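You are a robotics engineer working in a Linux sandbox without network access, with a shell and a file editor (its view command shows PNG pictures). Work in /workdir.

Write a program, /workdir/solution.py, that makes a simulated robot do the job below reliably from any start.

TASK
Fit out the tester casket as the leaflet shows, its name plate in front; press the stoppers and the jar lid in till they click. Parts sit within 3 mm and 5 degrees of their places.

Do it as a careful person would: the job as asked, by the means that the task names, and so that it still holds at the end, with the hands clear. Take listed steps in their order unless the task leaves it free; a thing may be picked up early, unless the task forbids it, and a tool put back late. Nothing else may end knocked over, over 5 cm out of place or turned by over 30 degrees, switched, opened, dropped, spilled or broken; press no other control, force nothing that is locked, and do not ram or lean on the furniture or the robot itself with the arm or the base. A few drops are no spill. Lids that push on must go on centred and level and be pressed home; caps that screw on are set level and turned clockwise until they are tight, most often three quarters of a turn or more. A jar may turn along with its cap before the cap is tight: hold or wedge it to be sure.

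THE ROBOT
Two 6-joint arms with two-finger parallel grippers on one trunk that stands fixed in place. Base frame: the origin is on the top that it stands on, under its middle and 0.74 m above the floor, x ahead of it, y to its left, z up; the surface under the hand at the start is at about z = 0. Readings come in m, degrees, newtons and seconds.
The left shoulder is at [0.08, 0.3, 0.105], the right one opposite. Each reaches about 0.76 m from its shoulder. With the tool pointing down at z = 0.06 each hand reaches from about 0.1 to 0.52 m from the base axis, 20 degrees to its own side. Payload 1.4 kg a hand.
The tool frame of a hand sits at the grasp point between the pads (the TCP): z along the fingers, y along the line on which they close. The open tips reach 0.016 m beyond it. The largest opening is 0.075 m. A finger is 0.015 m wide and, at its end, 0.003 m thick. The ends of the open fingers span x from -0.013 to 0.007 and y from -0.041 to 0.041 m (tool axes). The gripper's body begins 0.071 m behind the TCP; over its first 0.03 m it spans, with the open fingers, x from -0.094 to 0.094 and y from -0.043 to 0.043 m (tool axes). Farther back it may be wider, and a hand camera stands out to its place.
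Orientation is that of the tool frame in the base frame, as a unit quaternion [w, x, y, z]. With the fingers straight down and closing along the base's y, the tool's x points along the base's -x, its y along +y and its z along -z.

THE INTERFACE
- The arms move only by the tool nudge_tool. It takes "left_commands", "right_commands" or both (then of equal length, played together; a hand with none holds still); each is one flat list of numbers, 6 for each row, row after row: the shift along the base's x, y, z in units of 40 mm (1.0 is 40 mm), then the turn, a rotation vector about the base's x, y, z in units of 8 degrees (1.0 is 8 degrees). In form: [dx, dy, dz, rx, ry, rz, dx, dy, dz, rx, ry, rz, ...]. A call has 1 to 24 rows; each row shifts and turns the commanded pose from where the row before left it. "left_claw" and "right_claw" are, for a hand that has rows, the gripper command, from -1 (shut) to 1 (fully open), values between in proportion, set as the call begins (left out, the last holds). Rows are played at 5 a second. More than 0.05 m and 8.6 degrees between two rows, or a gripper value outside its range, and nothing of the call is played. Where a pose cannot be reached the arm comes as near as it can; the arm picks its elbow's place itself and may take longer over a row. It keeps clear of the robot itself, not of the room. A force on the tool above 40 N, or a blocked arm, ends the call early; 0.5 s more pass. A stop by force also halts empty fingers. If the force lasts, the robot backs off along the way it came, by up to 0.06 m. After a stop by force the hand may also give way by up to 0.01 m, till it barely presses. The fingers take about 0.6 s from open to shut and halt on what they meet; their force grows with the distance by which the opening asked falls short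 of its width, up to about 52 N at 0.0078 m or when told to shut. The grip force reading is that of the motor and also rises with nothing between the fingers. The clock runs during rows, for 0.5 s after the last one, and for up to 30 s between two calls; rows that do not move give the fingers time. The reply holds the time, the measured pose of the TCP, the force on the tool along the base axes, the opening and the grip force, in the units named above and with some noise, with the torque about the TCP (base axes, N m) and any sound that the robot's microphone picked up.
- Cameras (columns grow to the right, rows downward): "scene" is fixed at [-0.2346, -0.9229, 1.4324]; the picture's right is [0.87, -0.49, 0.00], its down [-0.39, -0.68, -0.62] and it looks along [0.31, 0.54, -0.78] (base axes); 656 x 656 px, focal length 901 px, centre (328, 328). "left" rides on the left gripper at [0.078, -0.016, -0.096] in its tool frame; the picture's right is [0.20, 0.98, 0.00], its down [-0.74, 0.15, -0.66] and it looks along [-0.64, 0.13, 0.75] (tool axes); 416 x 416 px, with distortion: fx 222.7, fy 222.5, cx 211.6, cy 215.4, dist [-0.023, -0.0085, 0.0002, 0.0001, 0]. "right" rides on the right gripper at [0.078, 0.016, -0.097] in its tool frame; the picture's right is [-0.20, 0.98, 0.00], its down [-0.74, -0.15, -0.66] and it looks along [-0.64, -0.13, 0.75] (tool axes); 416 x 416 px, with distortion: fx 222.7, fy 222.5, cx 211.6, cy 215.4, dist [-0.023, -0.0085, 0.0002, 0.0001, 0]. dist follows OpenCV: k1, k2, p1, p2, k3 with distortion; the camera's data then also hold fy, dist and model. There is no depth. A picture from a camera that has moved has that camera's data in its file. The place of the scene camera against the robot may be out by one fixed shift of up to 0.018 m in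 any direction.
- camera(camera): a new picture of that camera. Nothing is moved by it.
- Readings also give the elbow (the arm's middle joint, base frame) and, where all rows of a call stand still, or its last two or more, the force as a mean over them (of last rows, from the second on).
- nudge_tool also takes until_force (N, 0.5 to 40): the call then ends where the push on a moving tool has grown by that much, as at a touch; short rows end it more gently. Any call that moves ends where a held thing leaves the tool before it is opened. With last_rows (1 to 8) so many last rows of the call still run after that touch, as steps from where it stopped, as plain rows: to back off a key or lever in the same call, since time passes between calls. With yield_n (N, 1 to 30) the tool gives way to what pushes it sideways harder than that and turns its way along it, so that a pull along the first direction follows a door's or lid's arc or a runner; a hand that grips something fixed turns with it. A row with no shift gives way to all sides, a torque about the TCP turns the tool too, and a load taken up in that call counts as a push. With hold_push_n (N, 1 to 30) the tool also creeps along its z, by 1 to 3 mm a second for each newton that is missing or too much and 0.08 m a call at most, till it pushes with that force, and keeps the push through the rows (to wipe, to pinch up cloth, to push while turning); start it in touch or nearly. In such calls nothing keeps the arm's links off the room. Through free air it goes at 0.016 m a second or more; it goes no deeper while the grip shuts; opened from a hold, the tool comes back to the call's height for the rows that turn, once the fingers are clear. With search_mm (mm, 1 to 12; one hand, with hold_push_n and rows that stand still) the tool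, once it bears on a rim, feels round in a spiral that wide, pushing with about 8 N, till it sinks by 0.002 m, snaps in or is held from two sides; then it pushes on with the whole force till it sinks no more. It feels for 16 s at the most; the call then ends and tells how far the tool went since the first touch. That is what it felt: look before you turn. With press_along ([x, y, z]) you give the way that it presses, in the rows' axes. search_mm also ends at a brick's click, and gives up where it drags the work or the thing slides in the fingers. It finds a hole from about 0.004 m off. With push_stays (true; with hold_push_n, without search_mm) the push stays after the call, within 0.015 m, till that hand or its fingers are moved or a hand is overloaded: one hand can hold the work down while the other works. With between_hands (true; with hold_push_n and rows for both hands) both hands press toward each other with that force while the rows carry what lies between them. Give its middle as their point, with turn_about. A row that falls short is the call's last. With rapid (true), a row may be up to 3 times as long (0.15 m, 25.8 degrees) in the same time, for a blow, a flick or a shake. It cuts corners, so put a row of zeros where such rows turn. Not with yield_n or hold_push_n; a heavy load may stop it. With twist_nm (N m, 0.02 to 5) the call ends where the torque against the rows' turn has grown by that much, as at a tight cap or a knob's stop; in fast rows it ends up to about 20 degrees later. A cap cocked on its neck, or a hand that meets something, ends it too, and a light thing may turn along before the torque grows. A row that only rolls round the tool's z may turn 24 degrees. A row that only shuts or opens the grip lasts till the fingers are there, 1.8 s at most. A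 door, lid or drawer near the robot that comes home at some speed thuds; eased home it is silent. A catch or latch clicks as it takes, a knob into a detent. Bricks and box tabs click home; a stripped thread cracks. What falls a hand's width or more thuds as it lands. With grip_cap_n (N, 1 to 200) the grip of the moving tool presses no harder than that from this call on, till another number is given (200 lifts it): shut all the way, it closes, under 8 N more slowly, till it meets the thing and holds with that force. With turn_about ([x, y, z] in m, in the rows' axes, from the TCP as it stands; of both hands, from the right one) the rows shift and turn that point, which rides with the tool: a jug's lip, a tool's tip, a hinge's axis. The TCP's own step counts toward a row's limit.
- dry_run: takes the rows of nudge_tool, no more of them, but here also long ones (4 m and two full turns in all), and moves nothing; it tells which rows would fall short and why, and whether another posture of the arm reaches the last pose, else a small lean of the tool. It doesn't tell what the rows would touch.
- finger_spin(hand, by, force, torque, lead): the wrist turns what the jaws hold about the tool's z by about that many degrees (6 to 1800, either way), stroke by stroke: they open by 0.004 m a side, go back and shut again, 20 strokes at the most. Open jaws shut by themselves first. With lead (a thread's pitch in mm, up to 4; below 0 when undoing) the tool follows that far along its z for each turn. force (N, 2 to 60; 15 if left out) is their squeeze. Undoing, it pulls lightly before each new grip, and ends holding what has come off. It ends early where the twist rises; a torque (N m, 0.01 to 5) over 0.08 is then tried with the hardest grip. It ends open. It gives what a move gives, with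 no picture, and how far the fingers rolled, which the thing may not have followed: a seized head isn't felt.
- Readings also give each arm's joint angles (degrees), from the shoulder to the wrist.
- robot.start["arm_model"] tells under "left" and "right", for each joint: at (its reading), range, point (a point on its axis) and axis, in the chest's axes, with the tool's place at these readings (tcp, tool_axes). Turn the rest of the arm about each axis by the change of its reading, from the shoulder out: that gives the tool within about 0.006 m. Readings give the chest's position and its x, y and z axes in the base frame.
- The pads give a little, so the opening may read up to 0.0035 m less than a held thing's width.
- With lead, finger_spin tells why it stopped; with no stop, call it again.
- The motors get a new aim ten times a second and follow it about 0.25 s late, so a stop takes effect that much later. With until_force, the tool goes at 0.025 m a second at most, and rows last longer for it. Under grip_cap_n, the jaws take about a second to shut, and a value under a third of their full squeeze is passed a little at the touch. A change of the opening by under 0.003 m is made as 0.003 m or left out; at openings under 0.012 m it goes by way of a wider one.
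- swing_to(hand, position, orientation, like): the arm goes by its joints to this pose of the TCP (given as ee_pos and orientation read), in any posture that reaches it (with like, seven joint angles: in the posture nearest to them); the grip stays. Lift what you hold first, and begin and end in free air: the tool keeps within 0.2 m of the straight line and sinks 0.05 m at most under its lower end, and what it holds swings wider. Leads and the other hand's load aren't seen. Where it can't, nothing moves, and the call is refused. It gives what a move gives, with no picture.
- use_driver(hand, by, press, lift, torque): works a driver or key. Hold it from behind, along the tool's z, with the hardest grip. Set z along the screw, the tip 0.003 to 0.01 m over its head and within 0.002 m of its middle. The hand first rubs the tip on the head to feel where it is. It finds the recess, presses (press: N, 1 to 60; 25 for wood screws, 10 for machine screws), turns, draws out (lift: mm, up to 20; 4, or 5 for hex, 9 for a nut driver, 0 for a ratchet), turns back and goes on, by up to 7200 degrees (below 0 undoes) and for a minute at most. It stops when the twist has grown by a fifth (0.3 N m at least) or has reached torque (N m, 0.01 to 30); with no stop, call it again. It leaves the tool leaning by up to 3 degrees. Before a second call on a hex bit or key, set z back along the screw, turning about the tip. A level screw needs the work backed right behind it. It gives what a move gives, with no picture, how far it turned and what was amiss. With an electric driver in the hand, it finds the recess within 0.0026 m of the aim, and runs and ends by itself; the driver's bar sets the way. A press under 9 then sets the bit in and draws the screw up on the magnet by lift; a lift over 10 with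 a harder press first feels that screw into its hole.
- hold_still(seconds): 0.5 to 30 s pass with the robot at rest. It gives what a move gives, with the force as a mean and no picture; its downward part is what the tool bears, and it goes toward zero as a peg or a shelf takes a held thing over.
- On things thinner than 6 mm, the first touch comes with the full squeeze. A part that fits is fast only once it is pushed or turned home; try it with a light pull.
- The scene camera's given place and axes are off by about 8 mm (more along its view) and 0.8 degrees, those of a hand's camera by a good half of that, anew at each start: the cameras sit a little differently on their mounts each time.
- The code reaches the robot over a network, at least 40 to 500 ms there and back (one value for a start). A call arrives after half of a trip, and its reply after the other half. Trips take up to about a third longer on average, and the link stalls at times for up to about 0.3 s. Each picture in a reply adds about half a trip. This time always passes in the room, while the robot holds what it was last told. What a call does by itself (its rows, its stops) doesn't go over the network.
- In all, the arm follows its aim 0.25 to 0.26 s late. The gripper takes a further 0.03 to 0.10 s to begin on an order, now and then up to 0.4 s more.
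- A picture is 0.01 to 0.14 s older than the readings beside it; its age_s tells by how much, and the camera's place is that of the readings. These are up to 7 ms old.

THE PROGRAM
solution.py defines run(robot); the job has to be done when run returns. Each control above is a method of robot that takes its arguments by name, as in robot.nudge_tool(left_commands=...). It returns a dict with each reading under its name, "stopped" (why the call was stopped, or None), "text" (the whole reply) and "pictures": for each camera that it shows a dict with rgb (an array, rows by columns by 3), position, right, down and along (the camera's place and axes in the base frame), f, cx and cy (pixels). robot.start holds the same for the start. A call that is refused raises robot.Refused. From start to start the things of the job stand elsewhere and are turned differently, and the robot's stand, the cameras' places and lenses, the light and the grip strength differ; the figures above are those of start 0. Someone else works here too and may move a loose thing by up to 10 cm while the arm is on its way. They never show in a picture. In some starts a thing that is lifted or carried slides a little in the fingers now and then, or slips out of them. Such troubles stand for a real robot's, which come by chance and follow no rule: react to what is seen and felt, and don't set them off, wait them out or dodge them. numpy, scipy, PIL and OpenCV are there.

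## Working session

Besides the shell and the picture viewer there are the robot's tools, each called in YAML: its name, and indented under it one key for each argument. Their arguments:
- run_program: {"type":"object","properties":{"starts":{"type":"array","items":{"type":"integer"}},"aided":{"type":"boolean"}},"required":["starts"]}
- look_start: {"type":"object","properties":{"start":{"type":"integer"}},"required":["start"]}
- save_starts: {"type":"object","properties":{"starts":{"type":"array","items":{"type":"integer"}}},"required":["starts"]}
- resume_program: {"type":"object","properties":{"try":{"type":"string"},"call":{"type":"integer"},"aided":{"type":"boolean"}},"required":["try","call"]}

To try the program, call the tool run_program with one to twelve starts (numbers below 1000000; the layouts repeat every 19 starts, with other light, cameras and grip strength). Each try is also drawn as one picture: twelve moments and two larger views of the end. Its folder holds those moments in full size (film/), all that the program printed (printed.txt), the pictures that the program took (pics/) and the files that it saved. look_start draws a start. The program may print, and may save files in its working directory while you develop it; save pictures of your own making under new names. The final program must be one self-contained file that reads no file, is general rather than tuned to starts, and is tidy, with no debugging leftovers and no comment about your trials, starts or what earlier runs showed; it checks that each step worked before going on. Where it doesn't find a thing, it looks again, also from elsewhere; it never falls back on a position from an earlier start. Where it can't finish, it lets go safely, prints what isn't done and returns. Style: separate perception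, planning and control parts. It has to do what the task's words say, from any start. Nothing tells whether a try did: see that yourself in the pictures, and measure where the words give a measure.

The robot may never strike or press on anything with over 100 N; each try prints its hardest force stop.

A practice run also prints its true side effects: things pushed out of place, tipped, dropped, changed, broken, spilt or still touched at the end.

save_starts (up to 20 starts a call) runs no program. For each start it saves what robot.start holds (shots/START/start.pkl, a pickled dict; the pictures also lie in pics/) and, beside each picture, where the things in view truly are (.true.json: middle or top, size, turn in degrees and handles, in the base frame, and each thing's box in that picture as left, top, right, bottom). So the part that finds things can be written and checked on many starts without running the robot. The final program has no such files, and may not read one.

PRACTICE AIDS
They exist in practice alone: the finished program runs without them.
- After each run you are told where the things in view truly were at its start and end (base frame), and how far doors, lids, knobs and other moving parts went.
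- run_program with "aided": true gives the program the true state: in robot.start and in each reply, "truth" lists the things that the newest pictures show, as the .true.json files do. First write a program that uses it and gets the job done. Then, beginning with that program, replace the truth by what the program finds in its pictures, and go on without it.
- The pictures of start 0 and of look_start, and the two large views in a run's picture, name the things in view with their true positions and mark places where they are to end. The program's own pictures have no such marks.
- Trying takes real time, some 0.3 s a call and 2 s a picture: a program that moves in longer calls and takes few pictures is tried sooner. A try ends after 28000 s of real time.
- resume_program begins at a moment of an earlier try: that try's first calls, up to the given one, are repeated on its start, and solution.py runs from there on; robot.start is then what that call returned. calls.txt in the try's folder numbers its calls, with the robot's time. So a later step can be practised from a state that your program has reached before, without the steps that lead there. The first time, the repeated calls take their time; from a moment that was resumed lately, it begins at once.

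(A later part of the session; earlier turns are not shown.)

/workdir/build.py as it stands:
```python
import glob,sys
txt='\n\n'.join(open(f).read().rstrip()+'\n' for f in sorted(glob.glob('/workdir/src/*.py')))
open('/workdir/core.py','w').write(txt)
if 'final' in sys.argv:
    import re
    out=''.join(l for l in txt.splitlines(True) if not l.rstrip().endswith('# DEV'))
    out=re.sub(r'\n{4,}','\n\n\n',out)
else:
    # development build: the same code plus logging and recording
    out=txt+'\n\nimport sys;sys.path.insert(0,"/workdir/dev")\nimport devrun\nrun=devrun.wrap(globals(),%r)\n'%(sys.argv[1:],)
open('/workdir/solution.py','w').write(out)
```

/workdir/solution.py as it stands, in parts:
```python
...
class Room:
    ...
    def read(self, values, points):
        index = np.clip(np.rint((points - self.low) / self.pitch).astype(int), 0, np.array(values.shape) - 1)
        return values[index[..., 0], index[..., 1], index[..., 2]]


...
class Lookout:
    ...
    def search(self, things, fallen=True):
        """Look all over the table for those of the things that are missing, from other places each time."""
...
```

```bash
cd /workdir && cat src/p_hand.py
```

```text
# ======================================================================================
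# Control: handling the parts
# ======================================================================================


class Hands:
    """Picks things up, carries them and puts them in. Poses of a held thing are those of its move's twin."""

    SUNK = 2.4 * MM  # a plug that is so deep is in its opening

    def __init__(self, rig, lookout):
        self.rig, self.lookout, self.bench = rig, lookout, rig.bench

    def _bring(self, pose, stride=0.004):
        self.rig.arm.glide(pose @ self.rig.hold.grip, stride)

    def _offset(self, pose):
        """Where the held thing's foot is against a pose."""
        return apply(invert(pose), self.rig.held_pose[:3, 3])

    def still_holding(self):
        width = self.rig.hold.move.grasp.width
        return max(width - 5 * MM, 0.2 * width) < self.rig.arm.opening < width + 4 * MM

    def _sighted(self, view, move, slack, twist):
        """Measure the move's thing in the view; whether it is there and the grasp still fits."""
        thing = move.thing
        if view and not self.lookout.measure(view, thing, slack, twist):
            if thing.place is None or self.lookout.unseen([thing]):
                self.lookout.find_again(thing)
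            return False
        tool = thing.pose @ move.twins[0] @ move.grasp.tool
        return self.rig.can_pass([upwards(RISE) @ tool, tool], move.opening, thing)

    def take(self, move):
        """Close the fingers on the move's thing. False if it was not as planned for, and has been measured anew."""
        thing, tool = move.thing, move.thing.pose @ move.twins[0] @ move.grasp.tool
        self._reach_for(move)
        thing.misses = () if self.rig.hold else (*thing.misses, tool)
        return self.rig.hold is not None

    def _reach_for(self, move):
        rig, thing, grip = self.rig, move.thing, move.twins[0] @ move.grasp.tool
        rig.use(move.side)
        arm, scatter = rig.arm, 12 * bool(thing.misses)
        if thing.place is None and not self._sighted(self.lookout.look_closely(thing.middle[:2], scatter=scatter), move, 5, 6):
            return
        arm.grip(min(move.opening, arm.asked_opening))
        rig.hover(upwards(RISE) @ thing.pose @ grip)
        arm.grip(move.opening)
        if not self._sighted(rig.look(), move, 1.3, 1.5):
            return
        arm.glide(upwards(0.6 * RISE) @ thing.pose @ grip)
        arm.glide(thing.pose @ grip, 0.005)
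        arm.settle(thing.pose @ grip)
        miss = to_twist(invert(thing.pose @ grip) @ arm.tool)
        note("took", thing.name, miss / np.repeat([MM, DEG], 3))  # DEV
        if np.linalg.norm(miss[:3]) > 4.5 * MM:
            return self.back_off()
        arm.grip(0)
        grip = move.grasp.closed @ from_twist(miss * [1, 0, 1, 0, 1, 0])
        rig.hold = Hold(move, grip, grip)
        note("width", arm.opening / MM)  # DEV
        if not self.still_holding():
            self.let_go()
            if thing.place is not None:
                self.lookout.find_again(thing)

    def lift(self, height):
        arm, hold = self.rig.arm, self.rig.hold
        arm.force, arm.force_point = -HANDLING[hold.thing.shape].weight, apply(invert(hold.grip), hold.thing.shape.middle)
        self._bring(upwards(height) @ self.rig.held_pose, 0.006)

    def back_off(self):
        """After a mishap, stop pushing and rise clear of what the hand was at."""
        self.rig.arm.relax()
        with contextlib.suppress(Trouble):
            if self.rig.hold:
                self.lift(np.clip(RIM + 20 * MM - self.rig.held_pose[2, 3], 15 * MM, 50 * MM))
            else:
                self.rig.arm.glide(upwards(RISE) @ self.rig.arm.tool)

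    def carry(self, pose):
        self.rig.hover(pose @ self.rig.hold.grip)
        if not self.still_holding():
            raise Trouble(f"the {self.rig.hold.thing.name} slipped out")

    def let_go(self):
        arm, opening = self.rig.arm, self.rig.hold.move.opening
        arm.relax()
        self.rig.hold = None
        arm.grip(opening)
        arm.glide(upwards(RISE) @ arm.tool, 0.007)

    def set_down(self, move):
        """Put the held thing on the table at the move's end."""
        thing, pose = move.thing, move.end @ move.twins[1]
        self.carry(upwards(RISE) @ pose)
        self.lookout.measure_grip(self.rig.look())
        self._bring(upwards(6 * MM) @ pose, 0.007)
        self._bring(upwards(-3 * MM) @ pose, 0.002)
        off = apply(self.rig.held_pose, thing.shape.middle) - apply(pose, thing.shape.middle)
        note("set down", thing.name, off / MM)  # DEV
        self.let_go()
        stance = UPRIGHT if move.stance is None else move.stance
        thing.stance, thing.fallen = settled(stance), False
        thing.pose = shift(off * [1, 1, 0]) @ move.end @ invert(stance) @ thing.stance

    def _probe(self, aim, mouth, depth):
        """From just over a mouth that lies so far above the aim, lower the held part by up to the depth; gives how deep it got."""
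        grip = self.rig.hold.grip
        self.rig.arm.settle(upwards(mouth + 3 * MM) @ aim @ grip, invert(grip)[:3, 3], 0.6 * MM)
        self._bring(upwards(mouth - depth) @ aim, 0.002)
        return mouth - self._offset(aim)[2]

    def _rise_from_rim(self, aim, mouth, depth):
        """The part bears on a rim at what seems that depth, which tells how high it sits between the pads."""
        hold = self.rig.hold
        hold.grip, hold.closed_on = upwards(1 * MM - depth) @ hold.grip, upwards(1 * MM - depth) @ hold.closed_on
        self._bring(upwards(mouth + 5 * MM) @ aim)

    def seat(self, pose):
        """Stand the held part in its cell."""
        misses = []
        while True:
            aim = pose @ shift(likeliest_opening(misses))
            depth, off = self._probe(aim, RIM - FLOOR, 6.5 * MM), self._offset(pose)[:2]
            note("entered", self._offset(pose) / MM, depth / MM)  # DEV
            if depth > 4 * MM and np.linalg.norm(off) < 3.5 * MM:
                break
            misses.append(off)
            self.rig.hold.bumped = True
            self._rise_from_rim(aim, RIM - FLOOR, min(depth, 1 * MM))
            if len(misses) == 3:
                raise Trouble(f"the {self.rig.hold.thing.name} did not go in")
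        for beyond in (1.5, 4, 8):
            self._bring(upwards(-beyond * MM) @ aim)
            note("seated", self._offset(pose) / MM)  # DEV
            if np.linalg.norm(self._offset(pose)[:2]) > 4.5 * MM:
                break
            if self._offset(pose)[2] < max(beyond - 1, 1.5) * MM:
                return
        raise Trouble(f"the {self.rig.hold.thing.name} did not reach the floor")

    def _push(self, pose, force):
        """Lead the held part to the pose and bear straight down on it; a soft arm would push aslant if merely sent deeper."""
        arm, grip = self.rig.arm, self.rig.hold.grip
        arm.force, arm.force_point = force, invert(grip)[:3, 3]
        arm.follow(np.array([pose @ grip] * 2))

    def _sound(self, aim, mouth, forces):
        """Set the held plug on the mouth and push with each of the forces in turn; gives how deep it has got."""
        self._probe(aim, mouth, 2.5 * MM)
        for force in forces:
            self._push(upwards(mouth - 3 * MM) @ aim, force)
            note("sound", force, self._offset(aim) / MM, (mouth - self._offset(aim)[2]) / MM, self.rig.arm.reading("ft_force"), self.rig.arm.sounds[-1])  # DEV
        depth = mouth - self._offset(aim)[2]
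        self.rig.arm.relax()
        return depth

    def plug(self, pose, mouth, beside):
        """Feel how high the rim is, that far beside the opening, then push the held plug into it till it holds."""
        rig, reach = self.rig, self.rig.reach
        aims = pose @ turn("z", np.arange(0, 360, 45)) @ shift(beside, 0, 0) @ turn("z", -np.arange(0, 360, 45))
        tools = upwards(mouth) @ aims @ rig.hold.grip
        aim = aims[reach.risk(tools[:, None], rig.arm.opening, rig.obstacles(), least=-0.01).argmin()]
        self._rise_from_rim(aim, mouth, self._sound(aim, mouth, [2]) + 0.5 * MM)
        misses = []
        while len(misses) < 7:
            aim = pose @ shift(likeliest_opening(misses))
            depth = self._sound(aim, mouth, [2, 5, 8, 2])
            note("entered", self._offset(pose) / MM, depth / MM)  # DEV
            if depth > self.SUNK:
                return depth
            misses.append(self._offset(pose)[:2])
            self._bring(upwards(mouth + 4 * MM) @ aim)
        raise Trouble(f"the {rig.hold.thing.name} did not go in")

    def press(self, pose):
        """Push the held part home, harder step by step, till it has clicked; gives how far it still stands proud."""
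        arm = self.rig.arm
        aim, heard = shift(self.rig.held_pose[:3, 3] * [1, 1, 0] - pose[:3, 3] * [1, 1, 0]) @ pose, len(arm.sounds)
        for force in range(3, 31, 3):
            clicked = arm.clicked(heard)
            self._push(aim, force)
            note("press", arm.force, self._offset(pose) / MM, arm.reading("ft_force"), arm.sounds[-1])  # DEV
            if clicked:
                break
        for _ in range(2):
            arm.relax()
        note("pressed", self._offset(pose) / MM)  # DEV
        return self._offset(pose)[2]


class Slotting:
    """Feels a divider into its grooves: the lower corner by the camera first, then the other, then down.

    Its state is five numbers in mm: how far each lower corner is aside, how deep each is under the
    rim, and how far the first one is along, towards its groove's end.
    """

    ASIDE, DEEP, ALONG = 0, 2, 4
    CAUGHT = 3.0

    def __init__(self, rig, pose):
        self.rig, self.rim = rig, upwards(RIM - FLOOR) @ pose
        self.half, self.near = rig.hold.thing.shape.blocks[0, 3] / MM, np.sign(rig.hold.grip[0, 0])
        self.corner = apply(invert(rig.hold.grip), [self.near * self.half * MM, 0, 0])
        self.aim = self.felt

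    @property
    def felt(self):
        ends = np.outer([1, -1], [self.near * self.half * MM, 0, 0])
        corners = apply(invert(self.rim) @ self.rig.held_pose, ends) / MM
        return np.r_[corners[:, 1], -corners[:, 2], self.near * corners[0, 0] - self.half]

    def _tool(self, state):
        aside, other_aside, deep, other_deep, along = state
        slant = self.near / (2 * self.half) / DEG
        return (self.rim @ at(self.near * (self.half + along), aside, -deep) @ turn("z", slant * (aside - other_aside))
                @ turn("y", slant * (deep - other_deep)) @ at(-self.near * self.half, 0, 0) @ self.rig.hold.grip)

    def _go(self, state, rows=4):
        self.rig.arm.follow(np.array([self._tool(step) for step in np.linspace(self.aim, state, rows + 1)[1:]]))
        self.aim = np.array(state, float)
        note("slot", self.aim, self.felt)  # DEV

    def _slide(self, corner, along):
        """Draw a corner that bears on the rim across its groove, to and fro and ever wider, till it drops in."""
        for goal in (0.8, -0.8, 1.8, -1.8):
            way = np.sign(goal)
            for _ in range(8):
                felt = self.felt
                if not along[0] < felt[self.ALONG] < along[1] or felt[self.DEEP:self.DEEP + corner].min(initial=9) < self.CAUGHT:
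                    raise Trouble("the divider strayed from its groove")
                if felt[self.DEEP + corner] > self.CAUGHT:
                    return
                if way * felt[self.ASIDE + corner] > abs(goal):
                    break
                self._go(self.aim + 2 * way * np.eye(5)[self.ASIDE + corner])
        raise Trouble("the divider did not find its groove")

    def _first_corner(self):
        self.aim = np.array([0, 0, -2, -14, -1.4])
        for _ in range(4):
            self.rig.arm.settle(self._tool(self.aim), self.corner, 0.7 * MM)
            self._go([0, 0, 5.5, -6.5, -1.4], 5)
            if -2.7 < self.felt[self.ALONG] < 0.3:
                break
            self._go([0, 0, -2, -14, -1.4], 2)
        self._slide(0, (-3, 0.8))
        aside = self.felt[self.ASIDE]
        self._go([aside, aside, 6.5, -5.5, 3])

    def _second_corner(self):
        aside = self.felt[self.ASIDE]
        self._go([aside, aside, 8.5, 6, 3], 6)
        self._slide(1, (-1.6, 4))

    def _down(self):
        asides = self.felt[:2]
        self._go([*asides, 9, 9, 0.5])
        for aside, along in ((0, 0.5), (0, -3), (0, 4), (-3, 0), (3, 0), (-3, -6), (3, 7), (-3, 4), (3, -3), (0, 0.5)):
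            depth = min(self.felt[2:4].mean() + 8, 33)
            self._go([*asides + aside, depth, depth, along])
            while depth < 33 and self.felt[2:4].mean() > depth - 5:
                depth = min(depth + 8, 33)
                self._go([*asides, depth, depth, 0])
            if self.felt[2:4].mean() > 28.5:
                return
        raise Trouble("the divider did not go down")

    def run(self):
        self._first_corner()
        self._second_corner()
        self._down()
```

```bash
cd /workdir && cp -r src dev/src_033 && python3 build.py final && cat > dev/lint.py <<'EOF'
import ast,re,collections
src=open('/workdir/solution.py').read();t=ast.parse(src)
names=collections.Counter()
for n in ast.walk(t):
    if isinstance(n,ast.Name) and isinstance(n.ctx,ast.Load): names[n.id]+=1
    if isinstance(n,ast.Attribute) and isinstance(n.ctx,ast.Load): names[n.attr]+=1
defs=set()
for n in ast.walk(t):
    if isinstance(n,(ast.FunctionDef,ast.ClassDef)): defs.add(n.name)
    if isinstance(n,ast.Name) and isinstance(n.ctx,ast.Store): defs.add(n.id)
    if isinstance(n,ast.Attribute) and isinstance(n.ctx,ast.Store): defs.add(n.attr)
    if isinstance(n,ast.alias): defs.add(n.asname or n.name)
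print('unused',[d for d in defs if not names[d] and not d.startswith('__')])
glob={n.name for n in t.body if isinstance(n,(ast.FunctionDef,ast.ClassDef))}
for f in ast.walk(t):
    if isinstance(f,ast.FunctionDef):
        st={n.id for n in ast.walk(f) if isinstance(n,ast.Name) and isinstance(n.ctx,ast.Store)}|{a.arg for a in f.args.args}
        ld={n.id for n in ast.walk(f) if isinstance(n,ast.Name) and isinstance(n.ctx,ast.Load)}
        if st-ld-{'_','self','cls'}: print('unused local',f.name,st-ld-{'_','self','cls'})
        if st&glob: print('shadow',f.name,st&glob)
L=src.splitlines();print(len(L),'lines; >120:',sum(len(l)>120 for l in L),'>130:',sum(len(l)>130 for l in L),'max',max(map(len,L)))
print([ (i+1,l) for i,l in enumerate(L) if re.search(r'note\(|DEV|\.rgb|truth|open\(',l)])
EOF
python3 dev/lint.py; awk 'length>130 && !/# DEV/ {print FILENAME":"FNR": "length}' src/*.py
```

```text
unused ['_', 'about', 'at_height']
shadow locate {'guesses'}
unused local likely_spots {'score'}
shadow attitudes {'gaps'}
unused local weight_torques {'upper'}
shadow gaps {'gaps'}
shadow vantages {'distance'}
shadow _onward {'grasps'}
2664 lines; >120: 60 >130: 7 max 146
[]
src/e_bench.py:119: 133
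src/f_lost.py:7: 134
src/g_plan.py:36: 140
src/h_grasp.py:79: 146
src/h_grasp.py:123: 133
src/n_rig.py:247: 131
src/p_hand.py:110: 131
```

```bash
cd /workdir && python3 -c "import black" 2>&1 | tail -1; cat dev/ed.py; awk 'length>120 && !/# DEV/ {print FILENAME":"FNR":"$0}' src/*.py | sed 's#src/##'
```

```text
ModuleNotFoundError: No module named 'black'
def sub(path, old, new, count=1):
    path='/workdir/src/'+path
    s=open(path).read(); assert s.count(old)>=1,(path,old); open(path,'w').write(s.replace(old,new,count))
def cut(path, start, end, new):
    path='/workdir/src/'+path
    s=open(path).read(); a=s.index(start); b=s.index(end,a) if end else len(s); open(path,'w').write(s[:a]+new+s[b:])
a_base.py:191:        pivots = np.stack([upper[..., :3, 3] * 0 + self.base] + [f[..., :3, 3] for f in (upper, fore, wrist, hand, hand)], -2)
b_shapes.py:205:    ("funnel", 63, -21), ("jar", 63, 21), ("blue decanter", 21, 21), ("green decanter", -21, 21), ("red decanter", -63, 21),
d_calib.py:99:        return np.sqrt(miss @ information @ np.linalg.solve(np.eye(6) + self.uncertainty(posture, landmark) @ information, miss))
d_calib.py:111:        """Take in a sighting, given in the camera's frame, and go over all again; those that fit badly lose their weight."""
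e_bench.py:112:    """How well each pixel has the paint. A burnt-out channel may truly be brighter; with all three it counts as white."""
e_bench.py:119:        return np.prod([np.clip(0.5 + np.minimum(level - low, high - level) / soft, 0, 1) for level, (low, high), soft in levels], 0)
e_bench.py:130:    before, alike = in_front(view, thing, others), [other for other in others if other.name == LOOK_ALIKES.get(thing.name)]
e_bench.py:158:    """Above 0 if a fit shows the part in the casket, by its edges or by its paint; below 0 if it shows the empty place."""
e_bench.py:164:    """Fit a thing that is pinched at that frame of its own and may have swung by some degrees; a round neck also swivels."""
e_bench.py:165:    doubt = carried(spread(1.5, 0.5, 0.7, 0.4, swing, 0.7), pinch) + spread(0, 0, 0, 0, 0, 3 * (thing.shape is DECANTER))
f_find.py:85:    return [(best[peak], on_table(*TABLE_GRID[peak], sign.yaws[scores[:, peak[0], peak[1]].argmax()])) for peak in peaks]
f_find.py:100:    """Fit the thing in each of the views that show most of it, and keep the fit that they all bear out best; gives how well."""
f_find.py:106:            merits = [fit.merit] + [measure(other, guess, others, 2, min(twist, 4)).merit for other in views if other is not view]
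f_find.py:117:    return np.any([other.shape.distance(apply(invert(other.pose), points)) < -0.5 * MM for other in others], 0).mean() > fringe
f_find.py:126:        share, _ = paint_share(views, apply(spot @ stance, thing.shape.middle[None] + 7 * MM * UP), marks_of(thing)[0][0], others)
f_find.py:140:        if support > 0.55 and score + 1.5 * support > 1.42 and over_table(guess.middle) and distance(guess.pose, pose) < stray:
f_find.py:165:    return model_of(view, Thing("", CASKET, pose), others + [replace(part, pose=pose @ part.place) for part in contents])
f_find.py:188:        points = apply(casket.pose, [(x * MM, -side * 51.5 * MM, z * MM) for x in range(-36, 37, 4) for z in (12, 20, 28)])
f_find.py:263:            hints += [(self.divider_rack.pose @ slot, IN_DIVIDER_RACK, 25 * MM) for slot in self.RACK_SLOTS[thing.shape]]
f_find.py:265:            goals = [self.goal(step) for step in STEPS if step.part == thing.name and step.host != LOOK_ALIKES.get(step.part, "")]
f_find.py:273:        dividers = [Thing("", LONG_DIVIDER, self.divider_rack.pose @ turn("z", yaw) @ slot, IN_DIVIDER_RACK) for yaw in (0, 180)]
f_lost.py:7:    """For each pixel, how far its ray runs free of the table and the others; 0 where it is not clear or meets what is named alike."""
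f_lost.py:30:            totals = {paint: total + seen * view.lookup(painted(view, paint), pixels) for paint, total in totals.items()}
f_lost.py:53:    """Poses near the middle that put the thing's marks on their paint, with none round it, and let it rest on something."""
f_lost.py:65:    poses = from_twist(np.c_[random.normal(middle, 0.3 * shape.radius, (12000, 3)), Rotation.random(12000, random).as_rotvec()])
f_lost.py:89:        weights = [np.linalg.solve(np.eye(6) + fit.information @ view_error, fit.information) * fit.merit**4 for fit in fits]
f_lost.py:110:    density = ndimage.gaussian_filter(room.shares[paints[0]] ** 2 * (room.gaps(others) > 3 * MM) * over_table(room.cells), 1.3)
g_plan.py:22:        np.minimum.at(row, near // len(radii), thing.shape.distance(apply(invert(thing.pose), flat[near])) - sizes[near])
g_plan.py:36:        return cls(apply(invert(grip), thing.shape.skin), grip[2, :3] if thing.shape in (CASKET, JAR) and thing.stance is UPRIGHT else None)
h_grasp.py:64:    CASKET: Handling([grasp for side in (1, -1) for x, y, yaws, cost in ((87.5, 0, (90, 270), 0.5), (-21, 45.5, (0, 180), 0),
h_grasp.py:65:                                                                         (0, 45.5, (0, 180), 0), (21, 45.5, (0, 180), 0))
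h_grasp.py:69:    SHORT_DIVIDER: Handling(grasps(at(-22, 0, 24), 4, 6, (-10, 0, 15, 30)) + grasps(at(18, 0, 24), 4, 6, (0, 15, 30), cost=0.5),
h_grasp.py:75:                       90, [(UPRIGHT, (0, 30, 60)), (leaning(17.5, 15), ANY_WAY), (LYING_DECANTER, ANY_WAY)], weight=0.7),
h_grasp.py:79:    FUNNEL: Handling(grasps(at(0, 0, 45), 6.3, 7, TILTS) + grasps(at(0, 0, 36), 7, 3, (-75, -68, -60, -45, -30, 52, 60, 68, 75, 90, 105), cost=2),
h_grasp.py:123:        rooms = [(ROUND_POLE, UPRIGHT), (BACK_WALL, UPRIGHT), (ROUND_PARKED_ARM, on_table(*ARM_BASES[other][:2], 55 * SIDES[other]))]
h_grasp.py:129:        """Where the casket is to stand, in reach of both hands with its plate to the robot, and the parts in the way."""
h_grasp.py:152:            costs[fair] = self.reaches[side].risk(rows, width + spare, self.obstacles(side, thing), shut, 0.4 * (spare - 7 * MM))
h_grasp.py:202:        """For each pose of rest, the least cost of one more carry: to the goal, or else one that can stand the thing up."""
h_grasp.py:221:                onward = self._onward(thing, spots @ settled(stance), None if rank else goal, rise, spare) if carries else ()
m_arm.py:90:                                           orientation=np.roll(Rotation.from_matrix(tool[:3, :3]).as_quat(), 1).tolist(),
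n_rig.py:23:    PARKING = {side: shift(0.2, 0.46 * sign, 0.14) @ turn("z", 50 * sign) @ FINGERS_DOWN for side, sign in SIDES.items()}
n_rig.py:54:            way = self.reach.route(self.arm.angles, angles, self.arm.opening, self.obstacles(bool(self.bench.missing)), self.load)
n_rig.py:86:    SURVEY = np.array([(0.3, 0.05), (0.5, 0.08), (0.35, 0.3), (0.55, 0.3), (0.45, 0.5), (0.2, 0.5), (0.22, 0.2), (0.1, 0.08)])
n_rig.py:119:        spots = self.SURVEY * [1, SIDES[self.rig.arm.side]] + 0.003 * scatter * self.random.normal(size=self.SURVEY.shape)
n_rig.py:133:            view.pose, view.table_colour = self.calibration.camera(view.posture), self.rig.arms[view.posture.side].table_colour
n_rig.py:156:            fit = max(fit, spot_casket(view, before, contents, others), key=lambda fit: fit.support * (fit.count >= 120))
n_rig.py:202:        """Turn the casket's frame so that the name plate is on its -y side, looking further if the views leave doubt."""
n_rig.py:247:                    thing.pose, thing.stance, thing.fallen = guess.pose, invert(shift(guess.middle * [1, 1, 0])) @ guess.pose, True
n_rig.py:286:            thing.pose, thing.place = fit.pose, None if thing.place is None else invert(self.bench.casket.pose) @ fit.pose
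n_rig.py:294:        """Those of the parts that are not in the casket as believed; it looks from other places while there is doubt."""
p_hand.py:46:        if thing.place is None and not self._sighted(self.lookout.look_closely(thing.middle[:2], scatter=scatter), move, 5, 6):
p_hand.py:71:        arm.force, arm.force_point = -HANDLING[hold.thing.shape].weight, apply(invert(hold.grip), hold.thing.shape.middle)
p_hand.py:110:        """From just over a mouth that lies so far above the aim, lower the held part by up to the depth; gives how deep it got."""
p_hand.py:146:        """Lead the held part to the pose and bear straight down on it; a soft arm would push aslant if merely sent deeper."""
p_hand.py:234:                if not along[0] < felt[self.ALONG] < along[1] or felt[self.DEEP:self.DEEP + corner].min(initial=9) < self.CAUGHT:
q_job.py:19:        """A carry for the first of the things that has one. If none has, things may not be where they are believed to be."""
q_job.py:64:        """Carry the held part over its place, drawn back so as not to hide a host, and measure casket, host and grip."""
q_job.py:147:            if part.pose is not None and distance(part.pose, self._goal(step)) < Bench.IN_PLACE and tilt_of(part.pose) < 6:
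q_job.py:152:            move = self._take_for(self.bench.loose(step.part), upwards(step.catch) @ self._goal(step), height - step.catch)
q_job.py:209:        stages = [("finding the parts", self.lookout.get_bearings, 3), ("name plate to the front", self.place_casket, 5),
```

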